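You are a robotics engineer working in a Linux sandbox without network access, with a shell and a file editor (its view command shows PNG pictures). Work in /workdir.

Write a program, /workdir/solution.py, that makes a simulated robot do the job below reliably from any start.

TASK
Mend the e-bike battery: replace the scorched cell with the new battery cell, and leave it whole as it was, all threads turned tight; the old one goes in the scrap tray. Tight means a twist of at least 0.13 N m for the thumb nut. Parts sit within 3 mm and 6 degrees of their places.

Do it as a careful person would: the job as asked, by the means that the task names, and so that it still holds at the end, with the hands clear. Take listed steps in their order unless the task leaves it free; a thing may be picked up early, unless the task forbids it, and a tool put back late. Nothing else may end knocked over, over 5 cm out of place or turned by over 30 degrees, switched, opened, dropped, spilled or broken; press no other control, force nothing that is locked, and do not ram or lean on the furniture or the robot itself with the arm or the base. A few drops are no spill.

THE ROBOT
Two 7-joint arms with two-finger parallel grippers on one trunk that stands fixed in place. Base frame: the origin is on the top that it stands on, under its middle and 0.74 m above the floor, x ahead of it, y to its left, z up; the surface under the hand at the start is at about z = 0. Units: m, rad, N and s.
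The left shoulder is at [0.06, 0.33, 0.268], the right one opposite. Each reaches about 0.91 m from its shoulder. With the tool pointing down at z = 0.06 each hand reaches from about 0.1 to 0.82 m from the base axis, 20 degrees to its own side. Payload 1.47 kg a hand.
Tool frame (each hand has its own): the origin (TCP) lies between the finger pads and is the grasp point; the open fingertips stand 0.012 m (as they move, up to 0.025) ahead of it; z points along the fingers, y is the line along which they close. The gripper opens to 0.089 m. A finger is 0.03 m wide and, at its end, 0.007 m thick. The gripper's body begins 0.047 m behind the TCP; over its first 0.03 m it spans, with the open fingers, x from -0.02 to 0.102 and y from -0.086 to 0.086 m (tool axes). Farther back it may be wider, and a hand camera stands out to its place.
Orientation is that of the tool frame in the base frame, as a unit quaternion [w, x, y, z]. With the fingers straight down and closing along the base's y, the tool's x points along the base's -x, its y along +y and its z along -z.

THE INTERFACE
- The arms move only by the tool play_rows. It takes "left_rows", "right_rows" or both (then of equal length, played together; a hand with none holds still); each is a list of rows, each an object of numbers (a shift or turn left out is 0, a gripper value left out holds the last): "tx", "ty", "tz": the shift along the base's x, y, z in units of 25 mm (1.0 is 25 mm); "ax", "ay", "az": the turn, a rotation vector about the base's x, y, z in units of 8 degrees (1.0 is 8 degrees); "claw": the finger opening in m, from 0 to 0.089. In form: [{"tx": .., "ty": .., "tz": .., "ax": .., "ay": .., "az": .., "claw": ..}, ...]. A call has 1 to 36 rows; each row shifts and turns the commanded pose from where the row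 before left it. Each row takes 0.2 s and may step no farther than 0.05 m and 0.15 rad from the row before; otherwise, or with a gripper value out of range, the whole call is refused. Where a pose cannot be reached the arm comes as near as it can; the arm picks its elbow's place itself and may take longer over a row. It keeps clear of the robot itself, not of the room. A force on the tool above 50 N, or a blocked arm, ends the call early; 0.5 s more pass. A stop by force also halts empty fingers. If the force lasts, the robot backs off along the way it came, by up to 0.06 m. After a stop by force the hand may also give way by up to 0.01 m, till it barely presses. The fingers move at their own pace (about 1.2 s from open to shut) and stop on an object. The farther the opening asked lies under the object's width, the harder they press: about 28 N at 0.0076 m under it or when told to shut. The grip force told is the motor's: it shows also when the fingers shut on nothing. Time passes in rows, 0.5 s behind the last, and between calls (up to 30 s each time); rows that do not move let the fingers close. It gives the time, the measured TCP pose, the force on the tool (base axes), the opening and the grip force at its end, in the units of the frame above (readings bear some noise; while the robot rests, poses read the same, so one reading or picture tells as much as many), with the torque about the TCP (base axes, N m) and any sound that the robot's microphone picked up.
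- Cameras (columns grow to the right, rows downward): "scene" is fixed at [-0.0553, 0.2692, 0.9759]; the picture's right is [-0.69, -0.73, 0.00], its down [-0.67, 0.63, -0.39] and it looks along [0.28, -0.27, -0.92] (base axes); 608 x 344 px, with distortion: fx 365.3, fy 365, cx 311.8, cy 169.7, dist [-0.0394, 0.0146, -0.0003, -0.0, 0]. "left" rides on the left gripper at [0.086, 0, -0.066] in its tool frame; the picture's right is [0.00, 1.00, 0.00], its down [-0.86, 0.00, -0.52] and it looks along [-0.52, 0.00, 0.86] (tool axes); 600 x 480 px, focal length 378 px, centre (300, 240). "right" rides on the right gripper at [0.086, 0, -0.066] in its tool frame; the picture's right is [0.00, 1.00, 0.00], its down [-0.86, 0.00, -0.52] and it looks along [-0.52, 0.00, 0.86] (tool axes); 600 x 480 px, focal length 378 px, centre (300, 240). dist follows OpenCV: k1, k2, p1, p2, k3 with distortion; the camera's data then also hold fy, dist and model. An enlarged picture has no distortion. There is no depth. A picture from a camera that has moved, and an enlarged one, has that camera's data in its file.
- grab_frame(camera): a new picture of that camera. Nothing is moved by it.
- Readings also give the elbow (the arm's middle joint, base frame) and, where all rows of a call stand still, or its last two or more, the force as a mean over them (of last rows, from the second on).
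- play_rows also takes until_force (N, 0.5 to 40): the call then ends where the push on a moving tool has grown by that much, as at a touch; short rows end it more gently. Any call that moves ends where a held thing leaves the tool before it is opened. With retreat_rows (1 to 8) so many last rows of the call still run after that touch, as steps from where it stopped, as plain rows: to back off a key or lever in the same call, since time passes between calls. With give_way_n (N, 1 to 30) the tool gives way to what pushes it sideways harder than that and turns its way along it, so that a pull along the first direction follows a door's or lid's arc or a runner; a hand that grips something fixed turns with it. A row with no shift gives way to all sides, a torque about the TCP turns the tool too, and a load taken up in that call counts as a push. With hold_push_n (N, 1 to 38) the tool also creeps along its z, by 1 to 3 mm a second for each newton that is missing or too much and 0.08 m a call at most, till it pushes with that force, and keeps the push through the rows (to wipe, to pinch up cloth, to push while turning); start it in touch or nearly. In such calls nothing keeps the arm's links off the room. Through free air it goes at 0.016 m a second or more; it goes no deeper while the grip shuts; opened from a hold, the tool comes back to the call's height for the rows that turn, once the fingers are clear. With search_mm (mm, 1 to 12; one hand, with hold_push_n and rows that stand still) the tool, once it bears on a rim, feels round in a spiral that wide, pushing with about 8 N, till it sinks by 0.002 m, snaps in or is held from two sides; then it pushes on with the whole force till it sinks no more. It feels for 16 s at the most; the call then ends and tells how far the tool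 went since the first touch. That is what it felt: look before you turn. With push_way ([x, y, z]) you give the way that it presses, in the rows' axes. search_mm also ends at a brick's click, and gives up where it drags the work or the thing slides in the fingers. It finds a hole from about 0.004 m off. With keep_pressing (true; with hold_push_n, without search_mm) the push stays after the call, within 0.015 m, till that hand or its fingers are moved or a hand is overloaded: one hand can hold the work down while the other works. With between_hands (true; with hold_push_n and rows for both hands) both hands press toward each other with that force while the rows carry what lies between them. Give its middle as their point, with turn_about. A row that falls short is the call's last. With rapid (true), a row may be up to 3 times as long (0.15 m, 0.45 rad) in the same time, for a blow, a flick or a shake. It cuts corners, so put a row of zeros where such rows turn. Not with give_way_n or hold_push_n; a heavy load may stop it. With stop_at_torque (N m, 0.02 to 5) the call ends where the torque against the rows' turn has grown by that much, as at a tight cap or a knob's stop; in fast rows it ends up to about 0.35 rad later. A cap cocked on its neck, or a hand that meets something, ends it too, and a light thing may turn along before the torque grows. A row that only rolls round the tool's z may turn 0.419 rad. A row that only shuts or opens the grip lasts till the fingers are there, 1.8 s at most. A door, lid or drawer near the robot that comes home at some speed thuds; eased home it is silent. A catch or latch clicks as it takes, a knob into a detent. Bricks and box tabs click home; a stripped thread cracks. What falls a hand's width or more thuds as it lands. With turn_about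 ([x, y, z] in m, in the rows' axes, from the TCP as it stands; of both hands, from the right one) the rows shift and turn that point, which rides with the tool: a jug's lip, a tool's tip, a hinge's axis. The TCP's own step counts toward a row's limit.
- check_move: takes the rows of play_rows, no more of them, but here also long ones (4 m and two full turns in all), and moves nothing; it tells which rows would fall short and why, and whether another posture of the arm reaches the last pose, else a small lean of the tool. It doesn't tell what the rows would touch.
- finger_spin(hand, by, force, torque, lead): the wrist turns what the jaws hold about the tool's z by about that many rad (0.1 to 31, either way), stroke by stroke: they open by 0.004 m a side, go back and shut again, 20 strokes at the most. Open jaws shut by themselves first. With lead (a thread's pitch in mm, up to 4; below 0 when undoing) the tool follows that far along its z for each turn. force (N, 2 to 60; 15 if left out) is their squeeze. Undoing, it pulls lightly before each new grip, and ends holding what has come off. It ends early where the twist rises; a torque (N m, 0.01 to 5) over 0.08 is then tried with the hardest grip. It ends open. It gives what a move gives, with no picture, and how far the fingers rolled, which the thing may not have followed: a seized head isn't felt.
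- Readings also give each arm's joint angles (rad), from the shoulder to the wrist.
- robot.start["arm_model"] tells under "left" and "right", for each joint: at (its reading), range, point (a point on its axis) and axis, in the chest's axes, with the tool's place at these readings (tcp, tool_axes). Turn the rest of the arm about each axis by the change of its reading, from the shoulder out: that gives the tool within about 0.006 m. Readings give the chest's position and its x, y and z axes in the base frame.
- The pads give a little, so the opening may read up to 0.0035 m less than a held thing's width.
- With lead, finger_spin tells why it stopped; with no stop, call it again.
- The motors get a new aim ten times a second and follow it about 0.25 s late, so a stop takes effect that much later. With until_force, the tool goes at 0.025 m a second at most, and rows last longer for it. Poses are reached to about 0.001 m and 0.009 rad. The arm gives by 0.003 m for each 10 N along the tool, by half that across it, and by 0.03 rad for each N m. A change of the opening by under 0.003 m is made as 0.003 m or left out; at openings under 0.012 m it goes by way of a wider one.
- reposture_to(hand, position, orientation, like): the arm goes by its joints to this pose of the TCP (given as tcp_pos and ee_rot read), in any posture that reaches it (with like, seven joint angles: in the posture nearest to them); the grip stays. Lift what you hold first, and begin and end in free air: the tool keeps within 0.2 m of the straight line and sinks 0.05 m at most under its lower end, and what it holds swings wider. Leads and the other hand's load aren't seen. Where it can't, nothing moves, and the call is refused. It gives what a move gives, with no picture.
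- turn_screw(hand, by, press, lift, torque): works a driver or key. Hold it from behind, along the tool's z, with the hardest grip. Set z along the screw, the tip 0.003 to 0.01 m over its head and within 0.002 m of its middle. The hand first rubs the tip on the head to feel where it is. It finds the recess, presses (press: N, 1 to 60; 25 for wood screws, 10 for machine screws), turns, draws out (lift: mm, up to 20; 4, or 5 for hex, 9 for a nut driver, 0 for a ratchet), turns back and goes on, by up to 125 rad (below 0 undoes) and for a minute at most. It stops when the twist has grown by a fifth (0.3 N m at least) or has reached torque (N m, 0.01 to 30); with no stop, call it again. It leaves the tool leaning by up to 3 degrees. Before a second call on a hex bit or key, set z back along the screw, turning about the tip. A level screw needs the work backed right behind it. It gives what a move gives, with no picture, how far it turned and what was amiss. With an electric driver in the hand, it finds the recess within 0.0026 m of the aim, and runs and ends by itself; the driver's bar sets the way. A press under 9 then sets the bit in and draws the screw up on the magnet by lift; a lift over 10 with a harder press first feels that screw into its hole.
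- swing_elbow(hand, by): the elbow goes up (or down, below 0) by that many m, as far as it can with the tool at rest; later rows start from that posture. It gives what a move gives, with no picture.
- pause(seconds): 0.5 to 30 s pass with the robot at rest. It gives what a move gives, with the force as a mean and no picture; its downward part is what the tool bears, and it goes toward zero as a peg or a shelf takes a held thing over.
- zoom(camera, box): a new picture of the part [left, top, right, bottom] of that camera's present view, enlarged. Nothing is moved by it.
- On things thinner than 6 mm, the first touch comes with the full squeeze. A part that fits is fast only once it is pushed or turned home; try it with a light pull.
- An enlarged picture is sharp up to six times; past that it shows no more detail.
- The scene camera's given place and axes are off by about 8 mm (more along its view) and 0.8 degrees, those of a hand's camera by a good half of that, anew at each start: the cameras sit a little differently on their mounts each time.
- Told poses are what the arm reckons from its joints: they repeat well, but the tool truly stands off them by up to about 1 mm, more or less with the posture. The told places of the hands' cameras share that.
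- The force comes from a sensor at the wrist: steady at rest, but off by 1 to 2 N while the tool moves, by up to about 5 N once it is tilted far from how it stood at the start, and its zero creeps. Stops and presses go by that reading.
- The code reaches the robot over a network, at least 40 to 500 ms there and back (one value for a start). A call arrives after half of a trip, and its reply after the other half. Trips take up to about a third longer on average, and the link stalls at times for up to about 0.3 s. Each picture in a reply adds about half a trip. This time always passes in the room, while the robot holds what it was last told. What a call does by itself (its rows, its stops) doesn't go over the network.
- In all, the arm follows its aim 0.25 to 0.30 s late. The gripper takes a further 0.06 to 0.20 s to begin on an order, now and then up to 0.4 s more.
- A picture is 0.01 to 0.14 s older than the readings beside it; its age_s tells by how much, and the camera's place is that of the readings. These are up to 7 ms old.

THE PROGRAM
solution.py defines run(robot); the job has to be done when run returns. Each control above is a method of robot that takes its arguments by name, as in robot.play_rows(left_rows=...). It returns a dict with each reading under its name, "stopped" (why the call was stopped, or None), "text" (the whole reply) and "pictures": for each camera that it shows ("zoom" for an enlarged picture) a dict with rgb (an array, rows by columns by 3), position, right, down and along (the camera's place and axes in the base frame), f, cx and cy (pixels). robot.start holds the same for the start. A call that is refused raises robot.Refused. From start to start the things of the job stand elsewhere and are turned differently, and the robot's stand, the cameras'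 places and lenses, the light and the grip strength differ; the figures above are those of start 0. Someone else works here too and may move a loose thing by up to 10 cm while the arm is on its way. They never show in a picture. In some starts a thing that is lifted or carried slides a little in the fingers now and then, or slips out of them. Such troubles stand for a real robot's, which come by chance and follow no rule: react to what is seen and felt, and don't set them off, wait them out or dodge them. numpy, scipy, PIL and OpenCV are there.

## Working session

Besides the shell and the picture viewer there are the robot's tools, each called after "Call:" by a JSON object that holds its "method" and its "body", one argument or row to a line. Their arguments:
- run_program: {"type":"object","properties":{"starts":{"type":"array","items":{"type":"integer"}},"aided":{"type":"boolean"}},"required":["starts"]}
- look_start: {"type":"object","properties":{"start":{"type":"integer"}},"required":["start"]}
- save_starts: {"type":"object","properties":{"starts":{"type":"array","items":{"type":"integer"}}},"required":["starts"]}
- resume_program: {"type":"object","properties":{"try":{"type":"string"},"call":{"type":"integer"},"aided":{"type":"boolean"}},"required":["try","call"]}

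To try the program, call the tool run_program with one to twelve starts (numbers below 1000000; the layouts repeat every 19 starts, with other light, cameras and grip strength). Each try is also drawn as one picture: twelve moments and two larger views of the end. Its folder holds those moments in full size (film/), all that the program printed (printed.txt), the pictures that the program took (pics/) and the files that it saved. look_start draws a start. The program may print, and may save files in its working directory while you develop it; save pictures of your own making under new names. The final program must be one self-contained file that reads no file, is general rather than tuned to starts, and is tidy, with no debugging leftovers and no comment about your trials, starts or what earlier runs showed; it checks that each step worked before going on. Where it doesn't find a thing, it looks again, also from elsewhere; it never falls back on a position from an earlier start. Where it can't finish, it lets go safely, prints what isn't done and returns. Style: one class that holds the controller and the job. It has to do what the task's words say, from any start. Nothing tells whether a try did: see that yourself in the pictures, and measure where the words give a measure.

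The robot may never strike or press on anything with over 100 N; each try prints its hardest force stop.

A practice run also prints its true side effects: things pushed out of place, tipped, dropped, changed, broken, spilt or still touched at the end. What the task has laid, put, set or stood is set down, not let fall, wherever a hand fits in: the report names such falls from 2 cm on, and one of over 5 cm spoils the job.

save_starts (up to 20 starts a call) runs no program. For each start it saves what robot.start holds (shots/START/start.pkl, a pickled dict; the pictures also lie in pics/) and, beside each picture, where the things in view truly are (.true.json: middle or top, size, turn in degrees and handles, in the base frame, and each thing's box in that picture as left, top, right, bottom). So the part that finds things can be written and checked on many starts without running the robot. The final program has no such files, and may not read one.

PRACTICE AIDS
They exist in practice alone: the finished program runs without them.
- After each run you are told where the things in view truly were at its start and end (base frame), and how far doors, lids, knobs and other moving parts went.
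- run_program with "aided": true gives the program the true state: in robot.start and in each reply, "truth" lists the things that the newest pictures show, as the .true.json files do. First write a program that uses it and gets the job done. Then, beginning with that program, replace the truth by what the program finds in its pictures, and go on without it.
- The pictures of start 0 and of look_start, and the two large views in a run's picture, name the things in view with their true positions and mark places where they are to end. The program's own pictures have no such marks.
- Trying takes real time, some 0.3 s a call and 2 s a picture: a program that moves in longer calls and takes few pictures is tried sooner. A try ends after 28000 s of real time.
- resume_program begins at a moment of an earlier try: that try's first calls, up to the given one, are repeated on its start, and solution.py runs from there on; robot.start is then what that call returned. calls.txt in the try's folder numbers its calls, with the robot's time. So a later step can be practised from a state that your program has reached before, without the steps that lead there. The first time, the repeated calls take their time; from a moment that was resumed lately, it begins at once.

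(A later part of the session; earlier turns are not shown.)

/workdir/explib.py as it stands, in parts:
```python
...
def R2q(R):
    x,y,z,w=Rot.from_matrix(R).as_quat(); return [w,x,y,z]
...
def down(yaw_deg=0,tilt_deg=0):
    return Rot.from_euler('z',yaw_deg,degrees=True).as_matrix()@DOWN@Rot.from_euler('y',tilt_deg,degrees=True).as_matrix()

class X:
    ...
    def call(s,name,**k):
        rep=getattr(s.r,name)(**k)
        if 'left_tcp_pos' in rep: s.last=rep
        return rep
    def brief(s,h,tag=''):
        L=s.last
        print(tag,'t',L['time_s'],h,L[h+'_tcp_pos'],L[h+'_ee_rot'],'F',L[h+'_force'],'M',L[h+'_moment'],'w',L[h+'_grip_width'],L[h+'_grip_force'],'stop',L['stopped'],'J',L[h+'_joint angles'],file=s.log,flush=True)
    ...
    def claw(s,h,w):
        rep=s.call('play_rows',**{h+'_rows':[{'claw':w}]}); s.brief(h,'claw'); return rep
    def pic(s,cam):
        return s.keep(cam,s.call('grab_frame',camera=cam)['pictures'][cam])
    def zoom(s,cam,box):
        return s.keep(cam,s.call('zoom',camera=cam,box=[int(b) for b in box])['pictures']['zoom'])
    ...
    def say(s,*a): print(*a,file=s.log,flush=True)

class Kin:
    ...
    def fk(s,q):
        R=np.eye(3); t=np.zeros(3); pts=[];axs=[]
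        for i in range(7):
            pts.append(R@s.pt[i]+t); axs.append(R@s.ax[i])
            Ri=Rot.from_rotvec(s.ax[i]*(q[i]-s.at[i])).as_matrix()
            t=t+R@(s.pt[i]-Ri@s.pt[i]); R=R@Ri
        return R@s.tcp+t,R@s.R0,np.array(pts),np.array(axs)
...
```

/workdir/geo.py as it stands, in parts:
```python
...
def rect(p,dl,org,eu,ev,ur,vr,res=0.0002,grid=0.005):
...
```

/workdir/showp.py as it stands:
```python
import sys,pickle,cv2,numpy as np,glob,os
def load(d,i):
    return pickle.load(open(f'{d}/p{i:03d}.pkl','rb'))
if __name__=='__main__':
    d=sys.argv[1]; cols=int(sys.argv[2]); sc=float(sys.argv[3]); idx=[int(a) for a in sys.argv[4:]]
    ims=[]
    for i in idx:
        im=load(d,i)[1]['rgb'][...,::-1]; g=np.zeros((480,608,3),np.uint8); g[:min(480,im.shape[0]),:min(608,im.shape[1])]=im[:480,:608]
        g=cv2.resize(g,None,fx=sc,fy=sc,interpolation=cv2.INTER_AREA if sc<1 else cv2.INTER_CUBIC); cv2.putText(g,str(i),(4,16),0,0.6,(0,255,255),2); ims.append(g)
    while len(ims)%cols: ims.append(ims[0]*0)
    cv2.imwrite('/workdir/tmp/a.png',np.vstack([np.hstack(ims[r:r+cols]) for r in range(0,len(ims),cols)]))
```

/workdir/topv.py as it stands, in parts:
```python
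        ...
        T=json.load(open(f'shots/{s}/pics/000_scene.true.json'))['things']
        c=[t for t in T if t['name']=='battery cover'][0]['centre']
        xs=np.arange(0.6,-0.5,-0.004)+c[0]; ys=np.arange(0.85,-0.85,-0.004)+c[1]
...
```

```bash
cd /workdir; cat > t4.py <<'EOF'
from geo import *
d='runs/006_start3'; dl=np.array([-1.803,-0.718,-4.083,-1.682,6.939,4.164])/1000
c=np.array([0.275,0.13,0])
L=lambda i:load(d,i)[1]
A=[rect(L(i),dl,c+[0,0,z],[0,1,0],[1,0,0],(-0.175,-0.085),(-0.035,0.035)) for i,z in ((17,0.087),(19,0.087),(21,0.087),(30,0.087))]
B=[rect(L(i),dl,c+[0,0,z],[0,1,0],[1,0,0],(-0.175,-0.085),(-0.035,0.035)) for i,z in ((17,0.099),(19,0.099),(21,0.099),(30,0.099))]
C=[rect(L(i),dl,c+[0,0,z],[0,1,0],[1,0,0],(-0.175,-0.085),(-0.035,0.035)) for i,z in ((17,0.026),(19,0.026),(21,0.026),(30,0.026))]
cv2.imwrite('tmp/a.png',np.vstack([np.hstack(A),np.hstack(B),np.hstack(C)]))
EOF
python3 t4.py
```

```text
(no output)
```

View /workdir/tmp/a.png

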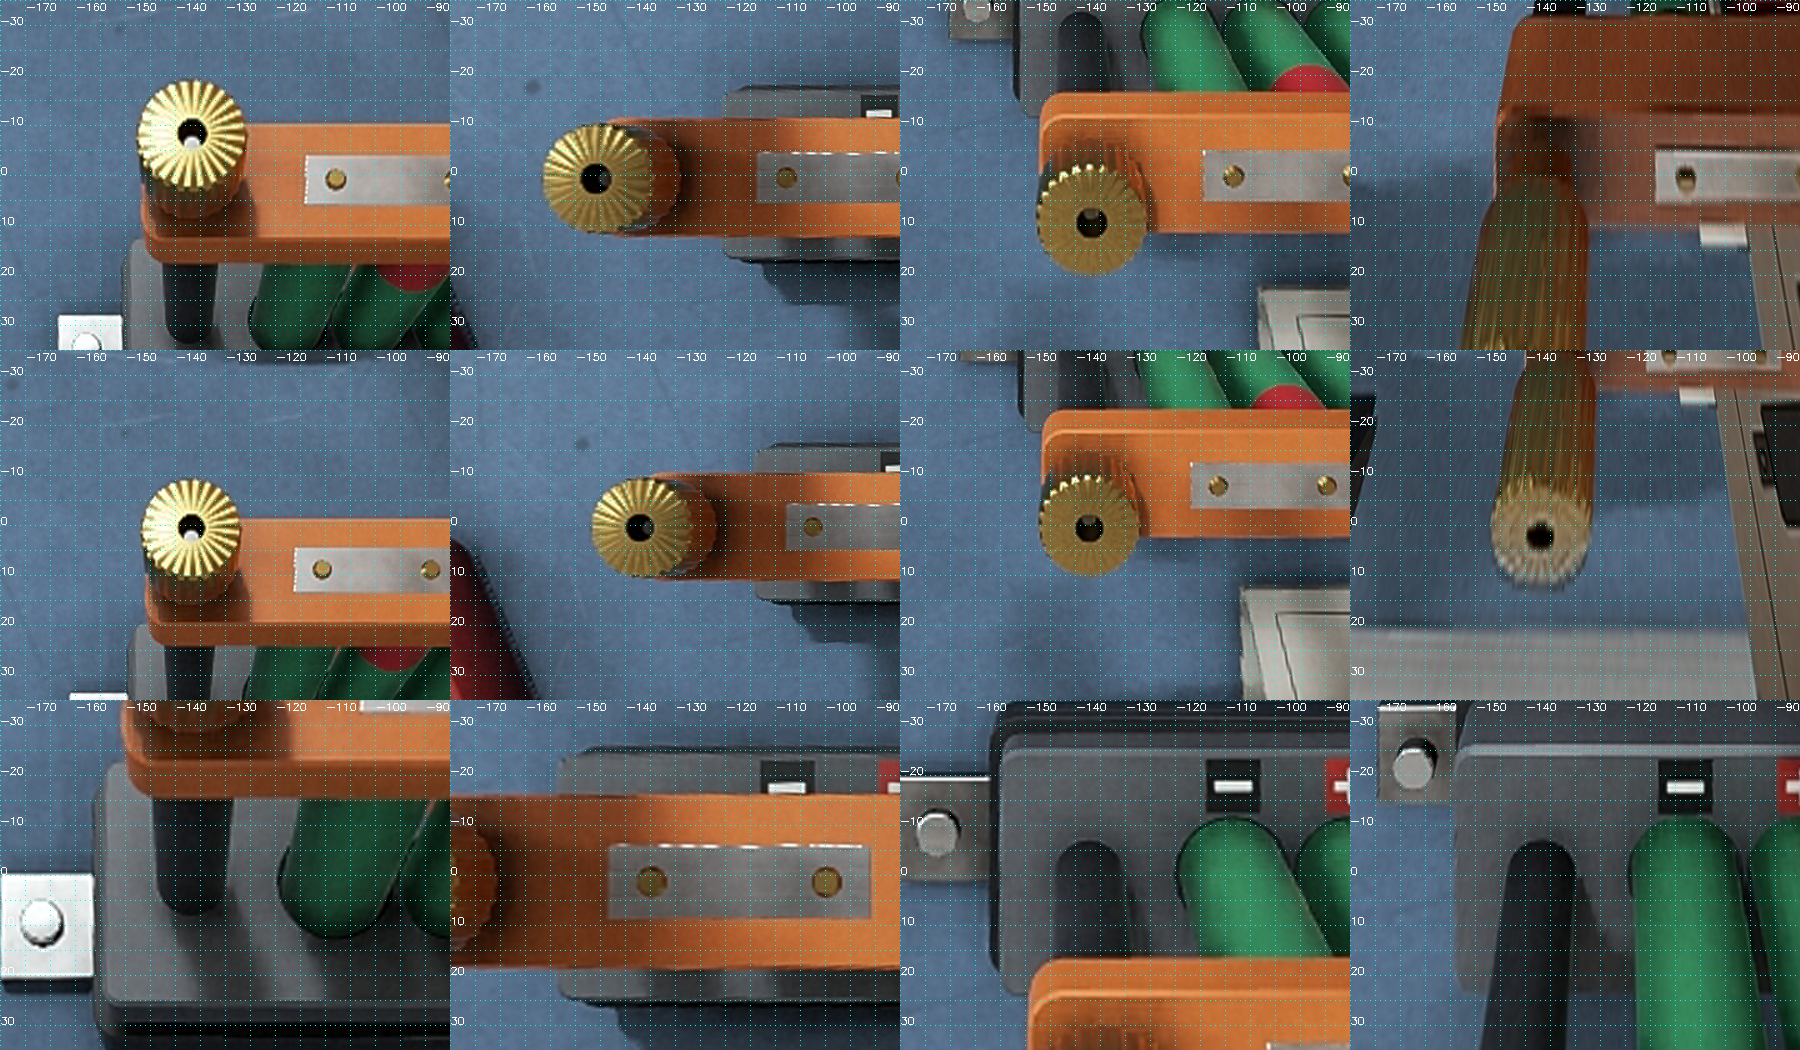

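```bash
cd /workdir; cat >> explib.py <<'EOF'

MOUNT_P=np.array([0.0864,0,-0.0663]); _s,_c=0.5169,0.85605
MOUNT_R=np.array([[0,-_c,-_s],[1,0,0],[0,-_s,_c]])
def toolpose(p):
    C=Rot.from_matrix(np.stack([p['right'],p['down'],p['along']],1)).as_matrix()
    R=C@MOUNT_R.T
    return p['position']-R@MOUNT_P,R
class Y(X):
    def __init__(s,robot):
        super().__init__(robot); s.cmd={h:(X.pos(s,h),X.rot(s,h)) for h in('left','right')}
    def pos(s,h): return s.cmd[h][0].copy()
    def rot(s,h): return s.cmd[h][1].copy()
    def sync(s,h,pic=True):
        s.cmd[h]=toolpose(s.call('grab_frame',camera=h)['pictures'][h]) if pic else (X.pos(s,h),X.rot(s,h))
    def move(s,h,p=None,R=None,claw=None,step=0.03,rstep=0.12,**k):
        rep=super().move(h,p,R,claw,step,rstep,**k)
        if rep['stopped'] or 'hold_push_n' in k or 'give_way_n' in k: s.sync(h,False)
        else: s.cmd[h]=(s.pos(h) if p is None else np.array(p,float), s.rot(h) if R is None else R)
        return rep
    def err(s,h,tag=''):
        p,R=toolpose(s.pic(h)); s.say(tag,'pic',s.n-1,'cmd',np.round(s.pos(h)*1000,2),'err mm',np.round((p-s.pos(h))*1000,2),'mrad',np.round(Rot.from_matrix(R@s.rot(h).T).as_rotvec()*1000,1),'read err',np.round((X.pos(s,h)-p)*1000,2))
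    def short(s,rep,h='right'):
        s.say('\n'.join(l for l in rep['text'].split('\n') if not l.startswith(('left_' if h=='right' else 'right_','chest'))))
    def repost(s,h,p,R,like):
        rep=s.call('reposture_to',hand=h,position=[float(v) for v in p],orientation=[float(v) for v in R2q(R)],like=[float(v) for v in like])
        s.cmd[h]=(np.array(p,float),R); s.brief(h,'repost'); return rep
EOF
cat > solution.py <<'EOF'
import sys, os
sys.path.insert(0,'/workdir')
from explib import *
def T(rep,name): return [t for t in rep['truth'] if t['name']==name]
def run(robot):
    x=Y(robot)
    c=np.array(T(robot.start,'battery cover')[0]['centre']); c[2]=0
    KL=Kin(robot.start,'left'); KR=Kin(robot.start,'right')
    q=np.array([2.0,0.0,-2.7,1.3,0,1.84,-2.4]); p,R,_,_=KL.fk(q); x.say(p,R)
    x.repost('left',p,R,q); x.pic('scene')
    x.repost('right',c+[0,0,0.3],down(-90),[1.1,0,0,2,0,1.2,-0.5]); x.err('right')
    x.move('right',c+[0,0,0.084],down(-90)); x.err('right')
    x.claw('right',0.0)
    x.move('right',c+[0,0,0.20],down(-90),step=0.015)
    x.move('right',c+[0,-0.2,0.22],down(-90))
    x.move('right',c+[0.1,-0.4,0.22],down(-180))
    x.move('right',c+[0.22,-0.5,0.22],down(-180))
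    x.move('right',c+[0.22,-0.5,0.085],down(-180))
    x.move('right',c+[0.22,-0.5,0.06],down(-180),step=0.004,until_force=4)
    x.claw('right',0.089)
    x.move('right',c+[0.22,-0.5,0.25],down(-180))
    x.repost('right',c+[0.0,-0.137,0.25],down(-90),[1.0,0,0,2,0,1.2,-0.5]); x.err('right')
    n=c+[0.0003,-0.137,0]
    x.move('right',n+[0,0,0.14],down(-90),claw=0.034); x.err('right')
    x.move('right',n+[0,0,0.1145],down(-90),step=0.008); x.err('right')
    x.move('right',n+[0.0004,0,0.1145],down(-90)); x.err('right')
    x.move('right',n+[0.0,0,0.1145],down(-90)); x.err('right')
    x.claw('right',0.0); x.err('right'); x.zoom('right',[225,240,375,360])
    for k in range(3):
        rep=x.call('finger_spin',hand='right',by=-12,force=30,lead=-1.0); x.short(rep); x.sync('right',False); x.err('right'); x.zoom('right',[225,240,375,360])
        if rep['right_grip_force']>5: break
    x.move('right',x.pos('right')+[0,0,0.02],step=0.005); x.err('right'); x.zoom('right',[200,160,400,320])
EOF
```

```text
(no output)
```

Call:
{"method": "run_program", "body": {
  "starts": [3],
  "aided": true
}}

```text
start 3: the program ran to its end; ended at 224 s after 40 calls; force stops 0; side effects: none; picture: runs/007_start3/film.png
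truly, at the start (base frame, m): battery cell middle [0.136, 0.144, 0.035], turned -12.0 degrees; battery cover middle [0.275, 0.13, 0.06], turned -90.0 degrees; pack scrap top [0.337, -0.177, 0.004], turned -66.0 degrees; battery leaflet middle [0.462, 0.264, 0.133], turned -89.0 degrees; cell block middle [0.275, 0.46, 0.011], turned -90.0 degrees; scrap tray middle [0.337, -0.177, 0.013], turned -66.0 degrees
truly, at the end (base frame, m):
```

```bash
cd /workdir; d=$(ls -d runs/*_start3 | tail -1); echo $d; cut -c1-300 $d/log.txt | grep -v '^move'; cat $d/calls.txt | tail -22; ls $d/*.pkl | wc -l
```

```text
runs/007_start3
[0.39501968 0.61252945 0.48063396] [[-0.12881284 -0.99166798  0.00137033]
 [-0.99166822  0.12881427  0.00101546]
 [-0.00118352 -0.0012281  -0.99999855]]
repost t 6.7 left [0.3949, 0.613, 0.4807] [0.0, -0.659, 0.752, 0.0] F [0.2, 0.0, 0.0] M [0.0, 0.03, 0.0] w 0.0889 0.1 stop None J [1.447, -0.005, -2.143, 1.295, -0.005, 1.843, -2.398]
repost t 10.4 right [0.2748, 0.1305, 0.2998] [0.001, 0.707, 0.707, -0.001] F [0.3, 0.1, 0.1] M [-0.02, 0.05, -0.02] w 0.0889 0.1 stop None J [1.009, 0.103, 0.134, 1.712, -0.016, 1.33, -0.424]
 pic 1 cmd [275. 130. 300.] err mm [ 0.29  0.67 -0.4 ] mrad [-3.4  0.7  0.5] read err [-0.49 -0.17  0.2 ]
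 pic 2 cmd [275. 130.  84.] err mm [0.74 0.16 0.01] mrad [-3.6  0.3  0.6] read err [-0.04  0.14  0.29]
claw t 15.8 right [0.2753, 0.1299, 0.0842] [0.001, 0.707, 0.707, -0.001] F [0.1, 0.3, 1.1] M [-0.46, 0.11, -0.12] w 0.0562 27.2 stop None J [1.066, 0.323, 0.07, 2.072, -0.033, 0.752, -0.414]
claw t 31.3 right [0.4945, -0.3702, 0.0704] [0.0, 1.0, -0.001, -0.001] F [0.2, -0.1, 0.3] M [0.01, 0.03, 0.0] w 0.0889 0.1 stop None J [0.297, 0.168, -0.387, 2.36, 0.108, 0.632, -0.171]
repost t 35.8 right [0.2756, -0.0075, 0.2503] [0.0, 0.707, 0.707, -0.001] F [0.3, -0.1, 0.2] M [0.02, 0.05, 0.0] w 0.0889 0.1 stop None J [0.951, -0.286, 0.026, 2.271, 0.009, 1.159, -0.599]
 pic 3 cmd [275.  -7. 250.] err mm [ 1.1  -0.65  0.29] mrad [-2.2  1.6  0. ] read err [-0.5   0.15  0.01]
 pic 4 cmd [275.3  -7.  140. ] err mm [0.79 0.03 0.02] mrad [-2.6  1.9  0.2] read err [-0.39 -0.33  0.08]
 pic 5 cmd [275.3  -7.  114.5] err mm [0.48 0.18 0.19] mrad [-3.3  2.   0.1] read err [-0.28 -0.38 -0.19]
 pic 6 cmd [275.7  -7.  114.5] err mm [0.2  0.31 0.35] mrad [-2.9  1.7  0.1] read err [-0.3  -0.11 -0.15]
 pic 7 cmd [275.3  -7.  114.5] err mm [0.59 0.31 0.35] mrad [-2.9  1.8  0.1] read err [-0.29 -0.11 -0.15]
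claw t 45.2 right [0.2752, -0.0068, 0.1147] [0.0, 0.707, 0.707, -0.001] F [-1.6, 0.1, 0.3] M [-0.02, -0.01, 0.02] w 0.0203 27.3 stop None J [0.935, -0.089, 0.047, 2.498, 0.007, 0.737, -0.593]
 pic 8 cmd [275.3  -7.  114.5] err mm [0.21 0.28 0.29] mrad [-3.3  2.1  0.6] read err [-0.31 -0.08 -0.09]
time_s: 108.4
right_tcp_pos: [0.2751, -0.0074, 0.1169]
right_ee_rot: [0.0, 0.877, 0.48, -0.006]
right_force: [0.1, -0.2, 0.1]
right_mean force: [0.46, 0.02, 0.05]
right_moment: [0.03, 0.02, -0.01]
right_grip_width: 0.0312
right_grip_force: 0.0
right_joint angles: [0.635, -0.098, 0.346, 2.491, 0.054, 0.752, -0.063]
right_elbow: [0.066, -0.3031, 0.5639]
head pan, tilt: [0.037, 1.148]
fingers rolled: -12.008
strokes: 6
 pic 10 cmd [275.1  -7.4 116.9] err mm [0.42 0.08 0.03] mrad [-1.  -1.1  0.1] read err [-0.42 -0.08 -0.03]
time_s: 160.1
right_tcp_pos: [0.2753, -0.007, 0.1183]
right_ee_rot: [-0.004, -0.217, 0.976, -0.004]
right_force: [0.3, 0.1, -0.3]
right_mean force: [0.28, 0.2, 0.08]
right_moment: [-0.02, 0.05, -0.01]
right_grip_width: 0.0312
right_grip_force: 0.0
right_joint angles: [0.698, -0.096, 0.284, 2.487, 0.037, 0.757, -2.625]
right_elbow: [0.0669, -0.3051, 0.5649]
head pan, tilt: [0.037, 1.148]
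fingers rolled: -12.008
strokes: 5
 pic 12 cmd [275.3  -7.  118.3] err mm [ 0.46  0.15 -0.16] mrad [ 0.3 -1.9  0.7] read err [-0.46 -0.15  0.16]
time_s: 221.0
right_tcp_pos: [0.2751, -0.007, 0.1194]
right_ee_rot: [0.002, 0.068, 0.998, -0.004]
right_force: [0.1, 0.3, 0.1]
right_mean force: [0.11, 0.35, 0.0]
right_moment: [-0.05, 0.01, -0.02]
right_grip_width: 0.0312
right_grip_force: 0.0
right_joint angles: [0.649, -0.105, 0.337, 2.491, 0.042, 0.754, -2.053]
right_elbow: [0.0642, -0.305, 0.5649]
head pan, tilt: [0.037, 1.148]
fingers rolled: -12.008
strokes: 5
 pic 14 cmd [275.1  -7.  119.4] err mm [0.36 0.01 0.09] mrad [0.5 1.2 0.6] read err [-0.36 -0.01 -0.09]
 pic 16 cmd [275.1  -7.  139.4] err mm [ 0.17 -0.29  0.2 ] mrad [0.5 1.1 0.5] read err [-0.37  0.09  0.3 ]
19 38.8 s grab_frame
20 40.5 s play_rows
21 40.7 s grab_frame
22 41.8 s play_rows
23 42.1 s grab_frame
24 43.2 s play_rows
25 43.5 s grab_frame
26 45.2 s play_rows
27 45.4 s grab_frame
28 45.8 s zoom
29 108.4 s finger_spin
30 108.6 s grab_frame
31 109.0 s zoom
32 160.1 s finger_spin
33 160.3 s grab_frame
34 160.7 s zoom
35 221.0 s finger_spin
36 221.2 s grab_frame
37 221.6 s zoom
38 223.3 s play_rows
39 223.5 s grab_frame
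40 223.9 s zoom
18
```

```bash
cd /workdir; python3 showp.py runs/007_start3 4 0.75 0 5 8 9 11 13 15 17
```

```text
(no output)
```

View /workdir/tmp/a.png

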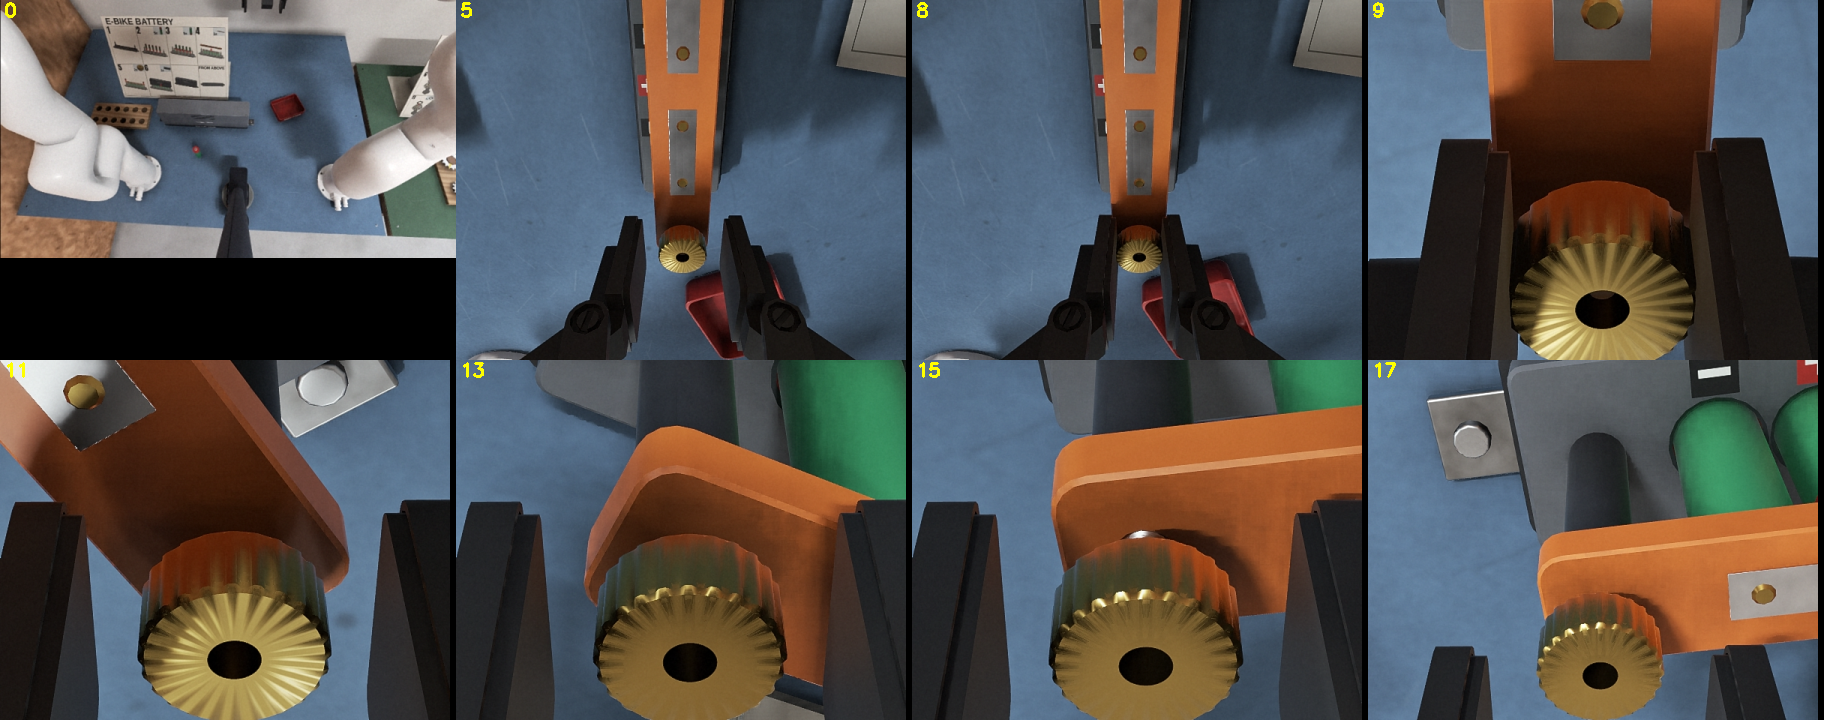

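```bash
cd /workdir; cat > solution.py <<'EOF'
import sys, os
sys.path.insert(0,'/workdir')
from explib import *
def run(robot):
    x=Y(robot); x.sync('right')
    c=np.array([0.275,0.13,0]); n=c+[0.0003,-0.137,0]
    x.err('right')
    for k in range(6):
        rep=x.call('finger_spin',hand='right',by=-6.28,force=30,lead=-0.8); x.short(rep); x.sync('right',False); x.err('right'); x.zoom('right',[225,240,375,360])
        if rep['right_grip_force']>5: break
    x.move('right',x.pos('right')+[0,0,0.02],step=0.005); x.err('right'); x.zoom('right',[200,160,400,320])
    x.move('right',n+[0,0,0.14],down(-90)); x.err('right'); x.zoom('right',[200,200,400,360])
EOF
```

```text
(no output)
```

Call:
{"method": "resume_program", "body": {
  "try": "runs/007_start3",
  "call": 35
}}

```text
start 3: the program ran to its end; ended at 248 s after 11 calls; force stops 0; side effects: pack nut1 is still touched; picture: runs/008_start3/film.png
truly, at the start (base frame, m): battery cell middle [0.136, 0.144, 0.035], turned -12.0 degrees; battery cover middle [0.275, 0.13, 0.06], turned -90.0 degrees; pack scrap top [0.337, -0.177, 0.004], turned -66.0 degrees; battery leaflet middle [0.462, 0.264, 0.133], turned -89.0 degrees; cell block middle [0.275, 0.46, 0.011], turned -90.0 degrees; scrap tray middle [0.337, -0.177, 0.013], turned -66.0 degrees
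truly, at the end (base frame, m):
```

```bash
cd /workdir; d=$(ls -d runs/*_start3* | tail -1); echo $d; cut -c1-300 $d/log.txt | grep -v 'elbow\|head pan\|right_moment\|right_force'; ls $d/*.pkl | wc -l
```

```text
runs/008_start3
 pic 0 cmd [275.44  -6.98 119.17] err mm [0.   0.01 0.1 ] mrad [ 0. -0.  0.] read err [-0.35  0.37  0.13]
time_s: 239.2
right_tcp_pos: [0.2754, -0.0072, 0.1245]
right_ee_rot: [0.004, -0.279, 0.96, -0.003]
right_grip_width: 0.0203
right_grip_force: 27.8
right_joint angles: [0.691, -0.12, 0.295, 2.492, 0.038, 0.761, -2.751]
fingers rolled: -3.84
strokes: 2
stopped: it has come off its thread and is still held
 pic 1 cmd [275.4  -7.2 124.5] err mm [ 0.16  0.02 -0.06] mrad [0.6 1.5 0. ] read err [-0.16 -0.02  0.06]
move t 241.5 right [0.2747, -0.0073, 0.1446] [0.004, -0.279, 0.96, -0.003] F [0.3, 0.5, 0.2] M [-0.07, 0.05, 0.0] w 0.0203 27.9 stop None J [0.695, -0.164, 0.291, 2.468, 0.052, 0.829, -2.761]
 pic 3 cmd [275.4  -7.2 144.5] err mm [-0.33  0.1   0.34] mrad [ 0.6  1.5 -0.1] read err [-0.37 -0.2  -0.24]
move t 246.7 right [0.2749, -0.0073, 0.1411] [0.001, 0.706, 0.708, 0.0] F [0.0, 0.4, 0.1] M [-0.06, 0.01, -0.01] w 0.0203 28.0 stop None J [0.511, -0.164, 0.468, 2.47, 0.099, 0.822, -0.668]
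 pic 5 cmd [275.3  -7.  140. ] err mm [ 0.03 -0.4   1.23] mrad [-1.5  0.1  3.9] read err [-0.43  0.1  -0.13]
7
```

```bash
cd /workdir; python3 showp.py runs/008_start3 4 0.75 2 4 5 6
```

```text
(no output)
```

View /workdir/tmp/a.png

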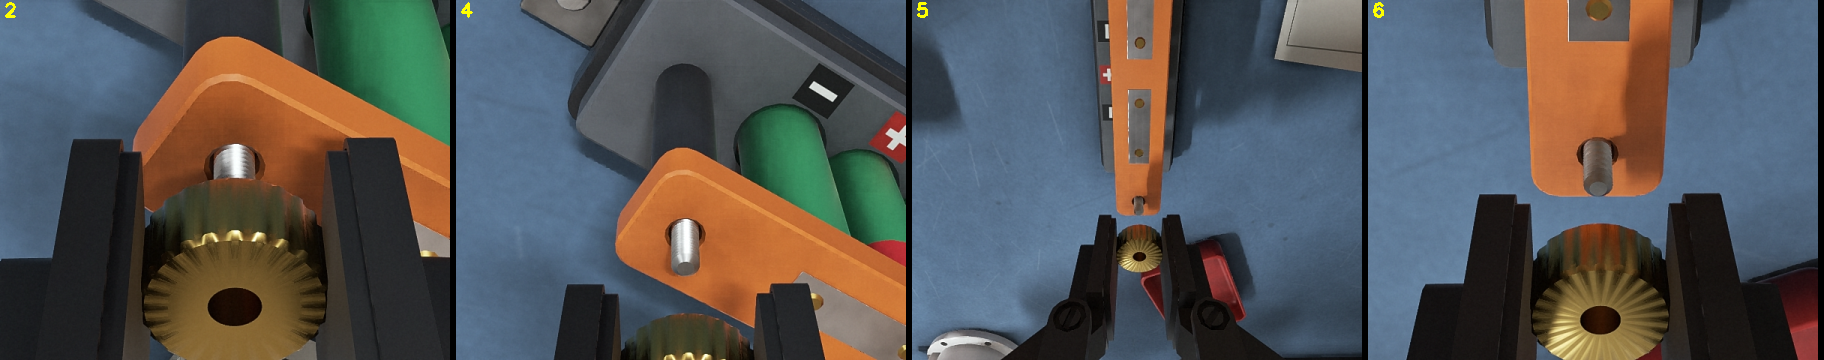

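```bash
cd /workdir; ls -ld --time-style=full-iso runs/00[3-8]*/printed.txt runs/00[3-8]*/solution.py | awk '{print $7,$9}' | cut -c1-8,19- | sort | head -40; ls -l --time-style=full-iso runs/007_start3/p0{00,08,09,10,12,14,16}.pkl | awk '{print $7,$9}'; ps aux | head -20
```

```text
22:33:42 runs/003_start0/solution.py
22:33:50 runs/003_start0/printed.txt
22:38:13 runs/004_start0/solution.py
22:38:43 runs/004_start0/printed.txt
22:42:03 runs/005_start39/solution.py
22:42:04 runs/005_start20/solution.py
22:42:05 runs/005_start38/solution.py
22:42:08 runs/005_start19/solution.py
22:42:33 runs/005_start13/solution.py
22:42:34 runs/005_start4/solution.py
22:42:36 runs/005_start5/solution.py
22:42:36 runs/005_start7/solution.py
22:42:59 runs/005_start2/solution.py
22:42:59 runs/005_start38/printed.txt
22:43:00 runs/005_start20/printed.txt
22:43:00 runs/005_start3/solution.py
22:43:02 runs/005_start6/solution.py
22:43:03 runs/005_start1/solution.py
22:43:04 runs/005_start19/printed.txt
22:43:05 runs/005_start39/printed.txt
22:43:21 runs/005_start5/printed.txt
22:43:22 runs/005_start13/printed.txt
22:43:23 runs/005_start4/printed.txt
22:43:28 runs/005_start7/printed.txt
22:43:42 runs/005_start2/printed.txt
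22:43:47 runs/005_start6/printed.txt
22:43:50 runs/005_start3/printed.txt
22:43:55 runs/005_start1/printed.txt
22:46:55 runs/006_start3/printed.txt
22:46:55 runs/006_start3/solution.py
22:52:41 runs/007_start3/printed.txt
22:52:41 runs/007_start3/solution.py
22:58:15 runs/008_start3/solution.py
22:58:16 runs/008_start3/printed.txt
22:52:47.680852750 runs/007_start3/p000.pkl
22:53:18.023495613 runs/007_start3/p008.pkl
22:53:18.758736619 runs/007_start3/p009.pkl
22:54:28.119510589 runs/007_start3/p010.pkl
22:55:27.265167713 runs/007_start3/p012.pkl
22:56:32.487651574 runs/007_start3/p014.pkl
22:56:35.799694713 runs/007_start3/p016.pkl
USER       PID %CPU %MEM    VSZ   RSS TTY      STAT START   TIME COMMAND
root         1  0.4  0.3  64720 12844 ?        S<Ll 22:29   0:09 /process_api --firecracker-init --addr 0.0.0.0:2024 --max-ws-buffer-size 32768 --block-local-connections --log-vsock-port 5002 --control-vsock-port 5001 --listen-vsock-port 2024 --tcp-readiness-only --auth-required
root         2  0.0  0.0      0     0 ?        S    22:29   0:00 [kthreadd]
root         3  0.0  0.0      0     0 ?        S    22:29   0:00 [pool_workqueue_release]
root         4  0.0  0.0      0     0 ?        I<   22:29   0:00 [kworker/R-rcu_gp]
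root         5  0.0  0.0      0     0 ?        I<   22:29   0:00 [kworker/R-sync_wq]
root         6  0.0  0.0      0     0 ?        I<   22:29   0:00 [kworker/R-kvfree_rcu_reclaim]
root         7  0.0  0.0      0     0 ?        I<   22:29   0:00 [kworker/R-slub_flushwq]
root         8  0.0  0.0      0     0 ?        I<   22:29   0:00 [kworker/R-netns]
root        10  0.0  0.0      0     0 ?        I<   22:29   0:00 [kworker/0:0H-kblockd]
root        12  0.0  0.0      0     0 ?        I    22:29   0:00 [kworker/u8:0-ext4-rsv-conversion]
root        13  0.0  0.0      0     0 ?        I<   22:29   0:00 [kworker/R-mm_percpu_wq]
root        14  0.0  0.0      0     0 ?        S    22:29   0:00 [ksoftirqd/0]
root        15  0.0  0.0      0     0 ?        I    22:29   0:00 [rcu_preempt]
root        16  0.0  0.0      0     0 ?        S    22:29   0:00 [rcu_exp_par_gp_kthread_worker/0]
root        17  0.0  0.0      0     0 ?        S    22:29   0:00 [rcu_exp_gp_kthread_worker]
root        18  0.0  0.0      0     0 ?        S    22:29   0:00 [migration/0]
root        19  0.0  0.0      0     0 ?        I<   22:29   0:00 [kworker/R-vmap_drain]
root        20  0.0  0.0      0     0 ?        I<   22:29   0:00 [kworker/R-vmap_drain_helpers]
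root        21  0.0  0.0      0     0 ?        S    22:29   0:00 [cpuhp/0]
```

```bash
cd /workdir; cat > solution.py <<'EOF'
import sys, os
sys.path.insert(0,'/workdir')
from explib import *
def turn(a,dz=0,step=0.4):
    n=int(np.ceil(abs(a)/step)); return [{'az':float(np.degrees(a/n)/8),'tz':dz/n/0.025} for _ in range(n)]
def run(robot):
    x=Y(robot); x.sync('right')
    c=np.array([0.275,0.13,0]); n=c+[0.0003,-0.137,0]
    x.move('right',c+[-0.07,-0.137,0.14],down(-90))
    x.move('right',c+[-0.07,-0.137,0.035],down(-90))
    x.move('right',c+[-0.07,-0.137,0.02],down(-90),step=0.002,until_force=3)
    x.err('right')
    x.claw('right',0.034)
    x.move('right',c+[-0.07,-0.137,0.06],down(-90)); x.err('right')
    x.move('right',c+[-0.07,-0.137,0.16],down(-90))
    n=c+[0.0003,0.137,0]
    x.move('right',n+[0,0,0.16],down(-180)); x.err('right')
    x.move('right',n+[0,0,0.1145],down(-180),step=0.01); x.err('right')
    x.claw('right',0.0)
    for k in range(8):
        x.move('right',None,down(-180+(k+1)*4))
    x.move('right',None,down(0),rstep=0.4); x.err('right')
    for k in range(11):
        rows=[{'claw':0.028}]+turn(-np.pi)+[{}]+[{'claw':0.0}]+turn(np.pi,0.0004)
        rep=x.call('play_rows',right_rows=rows); x.brief('right','stroke %d'%k); x.cmd['right'][0][2]+=0.0004
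        if k>=8:
            p=x.pos('right'); x.move('right',p+[0,0,0.002]); x.move('right',p); x.err('right')
    x.zoom('right',[225,240,375,360])
EOF
```

```text
(no output)
```

Call:
{"method": "resume_program", "body": {
  "try": "runs/008_start3",
  "call": 44
}}

```text
start 3: the program ran to its end; ended at 345 s after 45 calls; force stops 1, the hardest at 50 N; side effects: pack nut0 is still touched; picture: runs/009_start3/film.png
truly, at the start (base frame, m): battery cell middle [0.136, 0.144, 0.035], turned -12.0 degrees; battery cover middle [0.275, 0.13, 0.06], turned -90.0 degrees; pack scrap top [0.337, -0.177, 0.004], turned -66.0 degrees; battery leaflet middle [0.462, 0.264, 0.133], turned -89.0 degrees; cell block middle [0.275, 0.46, 0.011], turned -90.0 degrees; scrap tray middle [0.337, -0.177, 0.013], turned -66.0 degrees
truly, at the end (base frame, m):
```

```bash
cd /workdir; d=$(ls -d runs/*_start3* | tail -1); echo $d; cut -c1-220 $d/log.txt | sed 's/right //; s/stop None//'; ls $d/*.pkl | wc -l; tail -15 runs/008_start3/calls.txt | head -20
```

```text
runs/009_start3
move t 248.4 [0.2049, -0.0076, 0.1396] [0.001, 0.709, 0.705, 0.001] F [0.0, 0.5, 0.0] M [-0.08, 0.0, -0.01] w 0.0203 28.0  J [0.611, -0.304, 0.538, 2.585, 0.206, 0.829, -0.576]
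move t 250.2 [0.2049, -0.0062, 0.0481] [-0.001, 0.709, 0.705, 0.001] F [0.4, 0.5, -0.1] M [-0.05, 0.07, -0.01] w 0.0203 28.1 stop stopped in row 4 (right hand): the force on the tool passed its limit at 50 N (the r
move t 251.1 [0.2052, -0.0062, 0.0483] [-0.001, 0.709, 0.705, 0.001] F [0.1, 0.2, 0.3] M [-0.03, 0.02, -0.01] w 0.0203 27.9 stop stopped in row 1 (right hand): the force on the tool changed by as much as was asked;
 pic 0 cmd [205.2  -6.2  48.3] err mm [ 0.25 -0.04  0.29] mrad [-0.4 -0.2  0.3] read err [-0.25  0.04 -0.29]
claw t 252.8 [0.2051, -0.0063, 0.0482] [-0.001, 0.709, 0.705, 0.001] F [0.2, -0.1, 0.3] M [0.0, 0.06, -0.02] w 0.0343 0.1  J [0.553, -0.012, 0.597, 2.667, 0.017, 0.483, -0.429]
move t 253.8 [0.2052, -0.0069, 0.0599] [0.002, 0.706, 0.708, -0.001] F [-0.1, 0.2, 0.0] M [-0.04, -0.02, -0.01] w 0.0343 0.0  J [0.56, -0.056, 0.599, 2.656, 0.056, 0.536, -0.464]
 pic 1 cmd [205.  -7.  60.] err mm [ 0.52  0.41 -0.09] mrad [-5.9 -0.6  3.2] read err [-0.32 -0.31 -0.01]
move t 255.7 [0.2048, -0.0069, 0.1597] [0.002, 0.706, 0.708, 0.0] F [0.2, 0.0, 0.5] M [0.0, 0.02, -0.02] w 0.0343 0.1  J [0.611, -0.342, 0.527, 2.548, 0.213, 0.904, -0.593]
move t 259.4 [0.2744, 0.2672, 0.1593] [0.0, 1.0, -0.003, -0.001] F [0.3, 0.2, 0.0] M [-0.03, 0.04, -0.01] w 0.0343 0.2  J [0.918, 0.67, 0.44, 1.356, -0.29, 1.18, 1.389]
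 pic 2 cmd [275.3 267.  160. ] err mm [ 0.07  0.13 -0.36] mrad [ 0.8  0.4 -4.4] read err [-0.97  0.07 -0.34]
move t 261.6 [0.2752, 0.2672, 0.1135] [0.0, 1.0, -0.002, 0.0] F [0.1, 0.1, 0.4] M [-0.01, 0.02, -0.01] w 0.0343 0.0  J [0.922, 0.716, 0.421, 1.415, -0.309, 1.077, 1.401]
 pic 3 cmd [275.3 267.  114.5] err mm [ 0.06  0.53 -0.55] mrad [ 0.5  0.6 -3.4] read err [-0.16 -0.33 -0.45]
claw t 263.6 [0.275, 0.2669, 0.1139] [0.0, 1.0, -0.002, 0.0] F [0.0, -2.1, 0.8] M [-0.03, 0.06, -0.01] w 0.0203 27.8  J [0.922, 0.714, 0.422, 1.415, -0.309, 1.079, 1.401]
move t 264.5 [0.275, 0.2669, 0.1139] [0.0, 0.999, 0.035, 0.0] F [-0.1, -4.4, 1.5] M [0.04, 0.06, -0.04] w 0.0203 27.5  J [0.913, 0.717, 0.435, 1.415, -0.318, 1.08, 1.333]
move t 265.5 [0.275, 0.2669, 0.1139] [0.0, 0.998, 0.068, -0.001] F [-0.7, -4.0, 1.4] M [-0.04, -0.02, -0.05] w 0.0203 28.0  J [0.906, 0.719, 0.445, 1.414, -0.326, 1.082, 1.271]
move t 266.4 [0.275, 0.2669, 0.1139] [0.001, 0.995, 0.103, -0.001] F [-0.5, -3.9, 1.4] M [0.01, 0.01, -0.04] w 0.0203 27.2  J [0.897, 0.723, 0.457, 1.412, -0.335, 1.086, 1.206]
move t 267.4 [0.2751, 0.2669, 0.1139] [0.001, 0.99, 0.139, -0.002] F [-0.4, -4.6, 1.5] M [-0.01, 0.01, -0.02] w 0.0203 28.2  J [0.888, 0.726, 0.469, 1.41, -0.344, 1.089, 1.136]
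move t 268.5 [0.2751, 0.2669, 0.1139] [0.001, 0.985, 0.174, -0.001] F [-0.4, -4.4, 1.3] M [0.02, 0.05, -0.04] w 0.0203 28.1  J [0.881, 0.73, 0.48, 1.408, -0.353, 1.093, 1.072]
move t 269.4 [0.2751, 0.2669, 0.1139] [0.001, 0.978, 0.209, -0.002] F [-0.5, -3.2, 0.9] M [-0.06, -0.03, -0.03] w 0.0203 28.1  J [0.873, 0.733, 0.492, 1.407, -0.361, 1.096, 1.005]
move t 270.4 [0.2752, 0.2669, 0.1139] [0.001, 0.971, 0.239, -0.003] F [-0.4, -3.6, 0.9] M [-0.02, 0.03, -0.01] w 0.0203 27.7  J [0.866, 0.737, 0.504, 1.405, -0.368, 1.1, 0.944]
move t 271.3 [0.2752, 0.2669, 0.1139] [0.001, 0.961, 0.277, -0.003] F [-0.3, -3.7, 1.2] M [-0.06, 0.04, -0.02] w 0.0203 28.0  J [0.857, 0.74, 0.517, 1.405, -0.377, 1.101, 0.871]
move t 273.4 [0.2751, 0.2669, 0.1143] [0.002, 0.0, 1.0, -0.003] F [-0.4, -0.6, 0.3] M [-0.09, -0.05, -0.03] w 0.0203 27.8  J [0.607, 0.916, 0.955, 1.375, -0.761, 1.237, -1.52]
 pic 4 cmd [275.3 267.  114.5] err mm [ 0.3   0.15 -0.21] mrad [-6.  -4.6  0.5] read err [-0.5  -0.25  0.01]
stroke 0 t 279.8 [0.275, 0.2669, 0.1145] [0.0, -0.002, 1.0, -0.001] F [0.3, 0.6, 0.1] M [0.02, -0.06, -0.03] w 0.0203 27.5  J [0.604, 0.915, 0.955, 1.379, -0.756, 1.232, -1.527]
stroke 1 t 285.4 [0.2751, 0.2669, 0.1158] [0.003, -0.002, 1.0, -0.003] F [0.0, 0.5, 0.1] M [-0.03, 0.05, -0.01] w 0.0203 27.9  J [0.609, 0.913, 0.949, 1.375, -0.756, 1.237, -1.525]
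stroke 2 t 291.5 [0.2754, 0.267, 0.116] [0.002, -0.002, 1.0, -0.003] F [-0.8, -3.5, 0.2] M [0.06, 0.03, -0.03] w 0.0203 27.8  J [0.607, 0.915, 0.955, 1.372, -0.759, 1.241, -1.525]
stroke 3 t 297.1 [0.2754, 0.267, 0.1172] [0.003, 0.001, 1.0, -0.002] F [0.0, 0.0, 0.7] M [-0.03, -0.04, 0.01] w 0.0203 27.9  J [0.606, 0.915, 0.96, 1.372, -0.763, 1.244, -1.517]
stroke 4 t 302.9 [0.2754, 0.267, 0.118] [0.0, 0.001, 1.0, -0.003] F [0.0, -0.7, 0.5] M [-0.01, -0.07, -0.02] w 0.0203 28.0  J [0.607, 0.913, 0.955, 1.37, -0.752, 1.244, -1.525]
stroke 5 t 308.5 [0.2749, 0.2669, 0.119] [0.002, -0.002, 1.0, 0.0] F [0.0, 0.0, 0.3] M [-0.06, 0.03, -0.03] w 0.0203 28.2  J [0.602, 0.909, 0.962, 1.377, -0.757, 1.239, -1.525]
stroke 6 t 314.2 [0.275, 0.2668, 0.119] [0.003, -0.003, 1.0, 0.0] F [-0.2, 0.1, 0.4] M [0.03, -0.02, -0.02] w 0.0203 27.3  J [0.595, 0.916, 0.976, 1.379, -0.773, 1.244, -1.518]
stroke 7 t 320.0 [0.2749, 0.267, 0.1202] [-0.001, -0.001, 1.0, -0.001] F [0.6, 0.6, 0.7] M [-0.03, 0.01, 0.01] w 0.0203 27.4  J [0.597, 0.918, 0.974, 1.372, -0.764, 1.25, -1.524]
stroke 8 t 325.7 [0.2744, 0.2667, 0.121] [0.003, -0.002, 1.0, 0.0] F [-0.3, 0.8, 0.3] M [-0.08, -0.02, 0.01] w 0.0203 28.1  J [0.602, 0.906, 0.96, 1.379, -0.756, 1.241, -1.524]
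move t 326.7 [0.2743, 0.2667, 0.121] [0.003, 0.0, 1.0, 0.0] F [0.0, 1.8, -2.2] M [-0.03, -0.02, 0.02] w 0.0203 27.9  J [0.604, 0.904, 0.958, 1.379, -0.754, 1.241, -1.522]
move t 327.7 [0.2743, 0.2667, 0.121] [0.003, 0.0, 1.0, 0.0] F [-0.5, 0.0, 0.5] M [-0.04, -0.04, 0.02] w 0.0203 27.8  J [0.604, 0.904, 0.958, 1.379, -0.754, 1.241, -1.522]
 pic 5 cmd [275.3 267.  118.1] err mm [-0.19  0.18  2.93] mrad [-0.8 -6.2  0.4] read err [-0.81 -0.48 -0.03]
stroke 9 t 334.1 [0.2746, 0.2669, 0.1223] [0.004, 0.001, 1.0, -0.001] F [0.1, -0.1, 0.6] M [-0.04, 0.01, -0.03] w 0.0203 27.8  J [0.597, 0.915, 0.977, 1.374, -0.77, 1.253, -1.513]
move t 335.1 [0.2746, 0.2669, 0.1223] [0.004, 0.001, 1.0, -0.001] F [0.5, 1.9, -3.6] M [-0.01, 0.01, 0.0] w 0.0203 27.8  J [0.597, 0.913, 0.977, 1.374, -0.77, 1.253, -1.515]
move t 336.0 [0.2746, 0.2669, 0.1223] [0.004, 0.001, 1.0, -0.001] F [-0.2, -0.7, 0.6] M [-0.03, -0.01, 0.0] w 0.0203 28.0  J [0.597, 0.913, 0.976, 1.374, -0.77, 1.253, -1.515]
 pic 6 cmd [275.3 267.  118.5] err mm [0.16 0.04 3.81] mrad [-2.3 -7.  -1.2] read err [-0.86 -0.14 -0.01]
stroke 10 t 341.9 [0.275, 0.2671, 0.1232] [0.002, 0.0, 1.0, -0.001] F [-0.2, -0.4, 0.6] M [-0.03, -0.01, 0.02] w 0.0203 28.2  J [0.6, 0.908, 0.969, 1.372, -0.757, 1.25, -1.522]
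move t 342.9 [0.275, 0.267, 0.1232] [0.002, 0.001, 1.0, -0.001] F [0.2, 1.7, -3.9] M [0.02, -0.03, 0.02] w 0.0203 27.8  J [0.6, 0.906, 0.967, 1.374, -0.756, 1.25, -1.52]
move t 343.9 [0.2749, 0.2671, 0.1232] [0.002, 0.001, 1.0, -0.001] F [-0.1, -0.9, 0.3] M [-0.01, 0.0, 0.02] w 0.0203 27.6  J [0.6, 0.908, 0.967, 1.372, -0.756, 1.25, -1.52]
 pic 7 cmd [275.3 267.  118.9] err mm [ 0.19 -0.03  4.37] mrad [-1.5 -4.3 -2.7] read err [-0.59  0.13 -0.07]
9
32 160.1 s finger_spin
33 160.3 s grab_frame
34 160.7 s zoom
35 221.0 s finger_spin
36 221.2 s grab_frame
37 221.6 s grab_frame
38 239.2 s finger_spin
39 239.4 s grab_frame
40 239.8 s zoom
41 241.5 s play_rows
42 241.8 s grab_frame
43 242.1 s zoom
44 246.7 s play_rows
45 246.9 s grab_frame
46 247.3 s zoom
```

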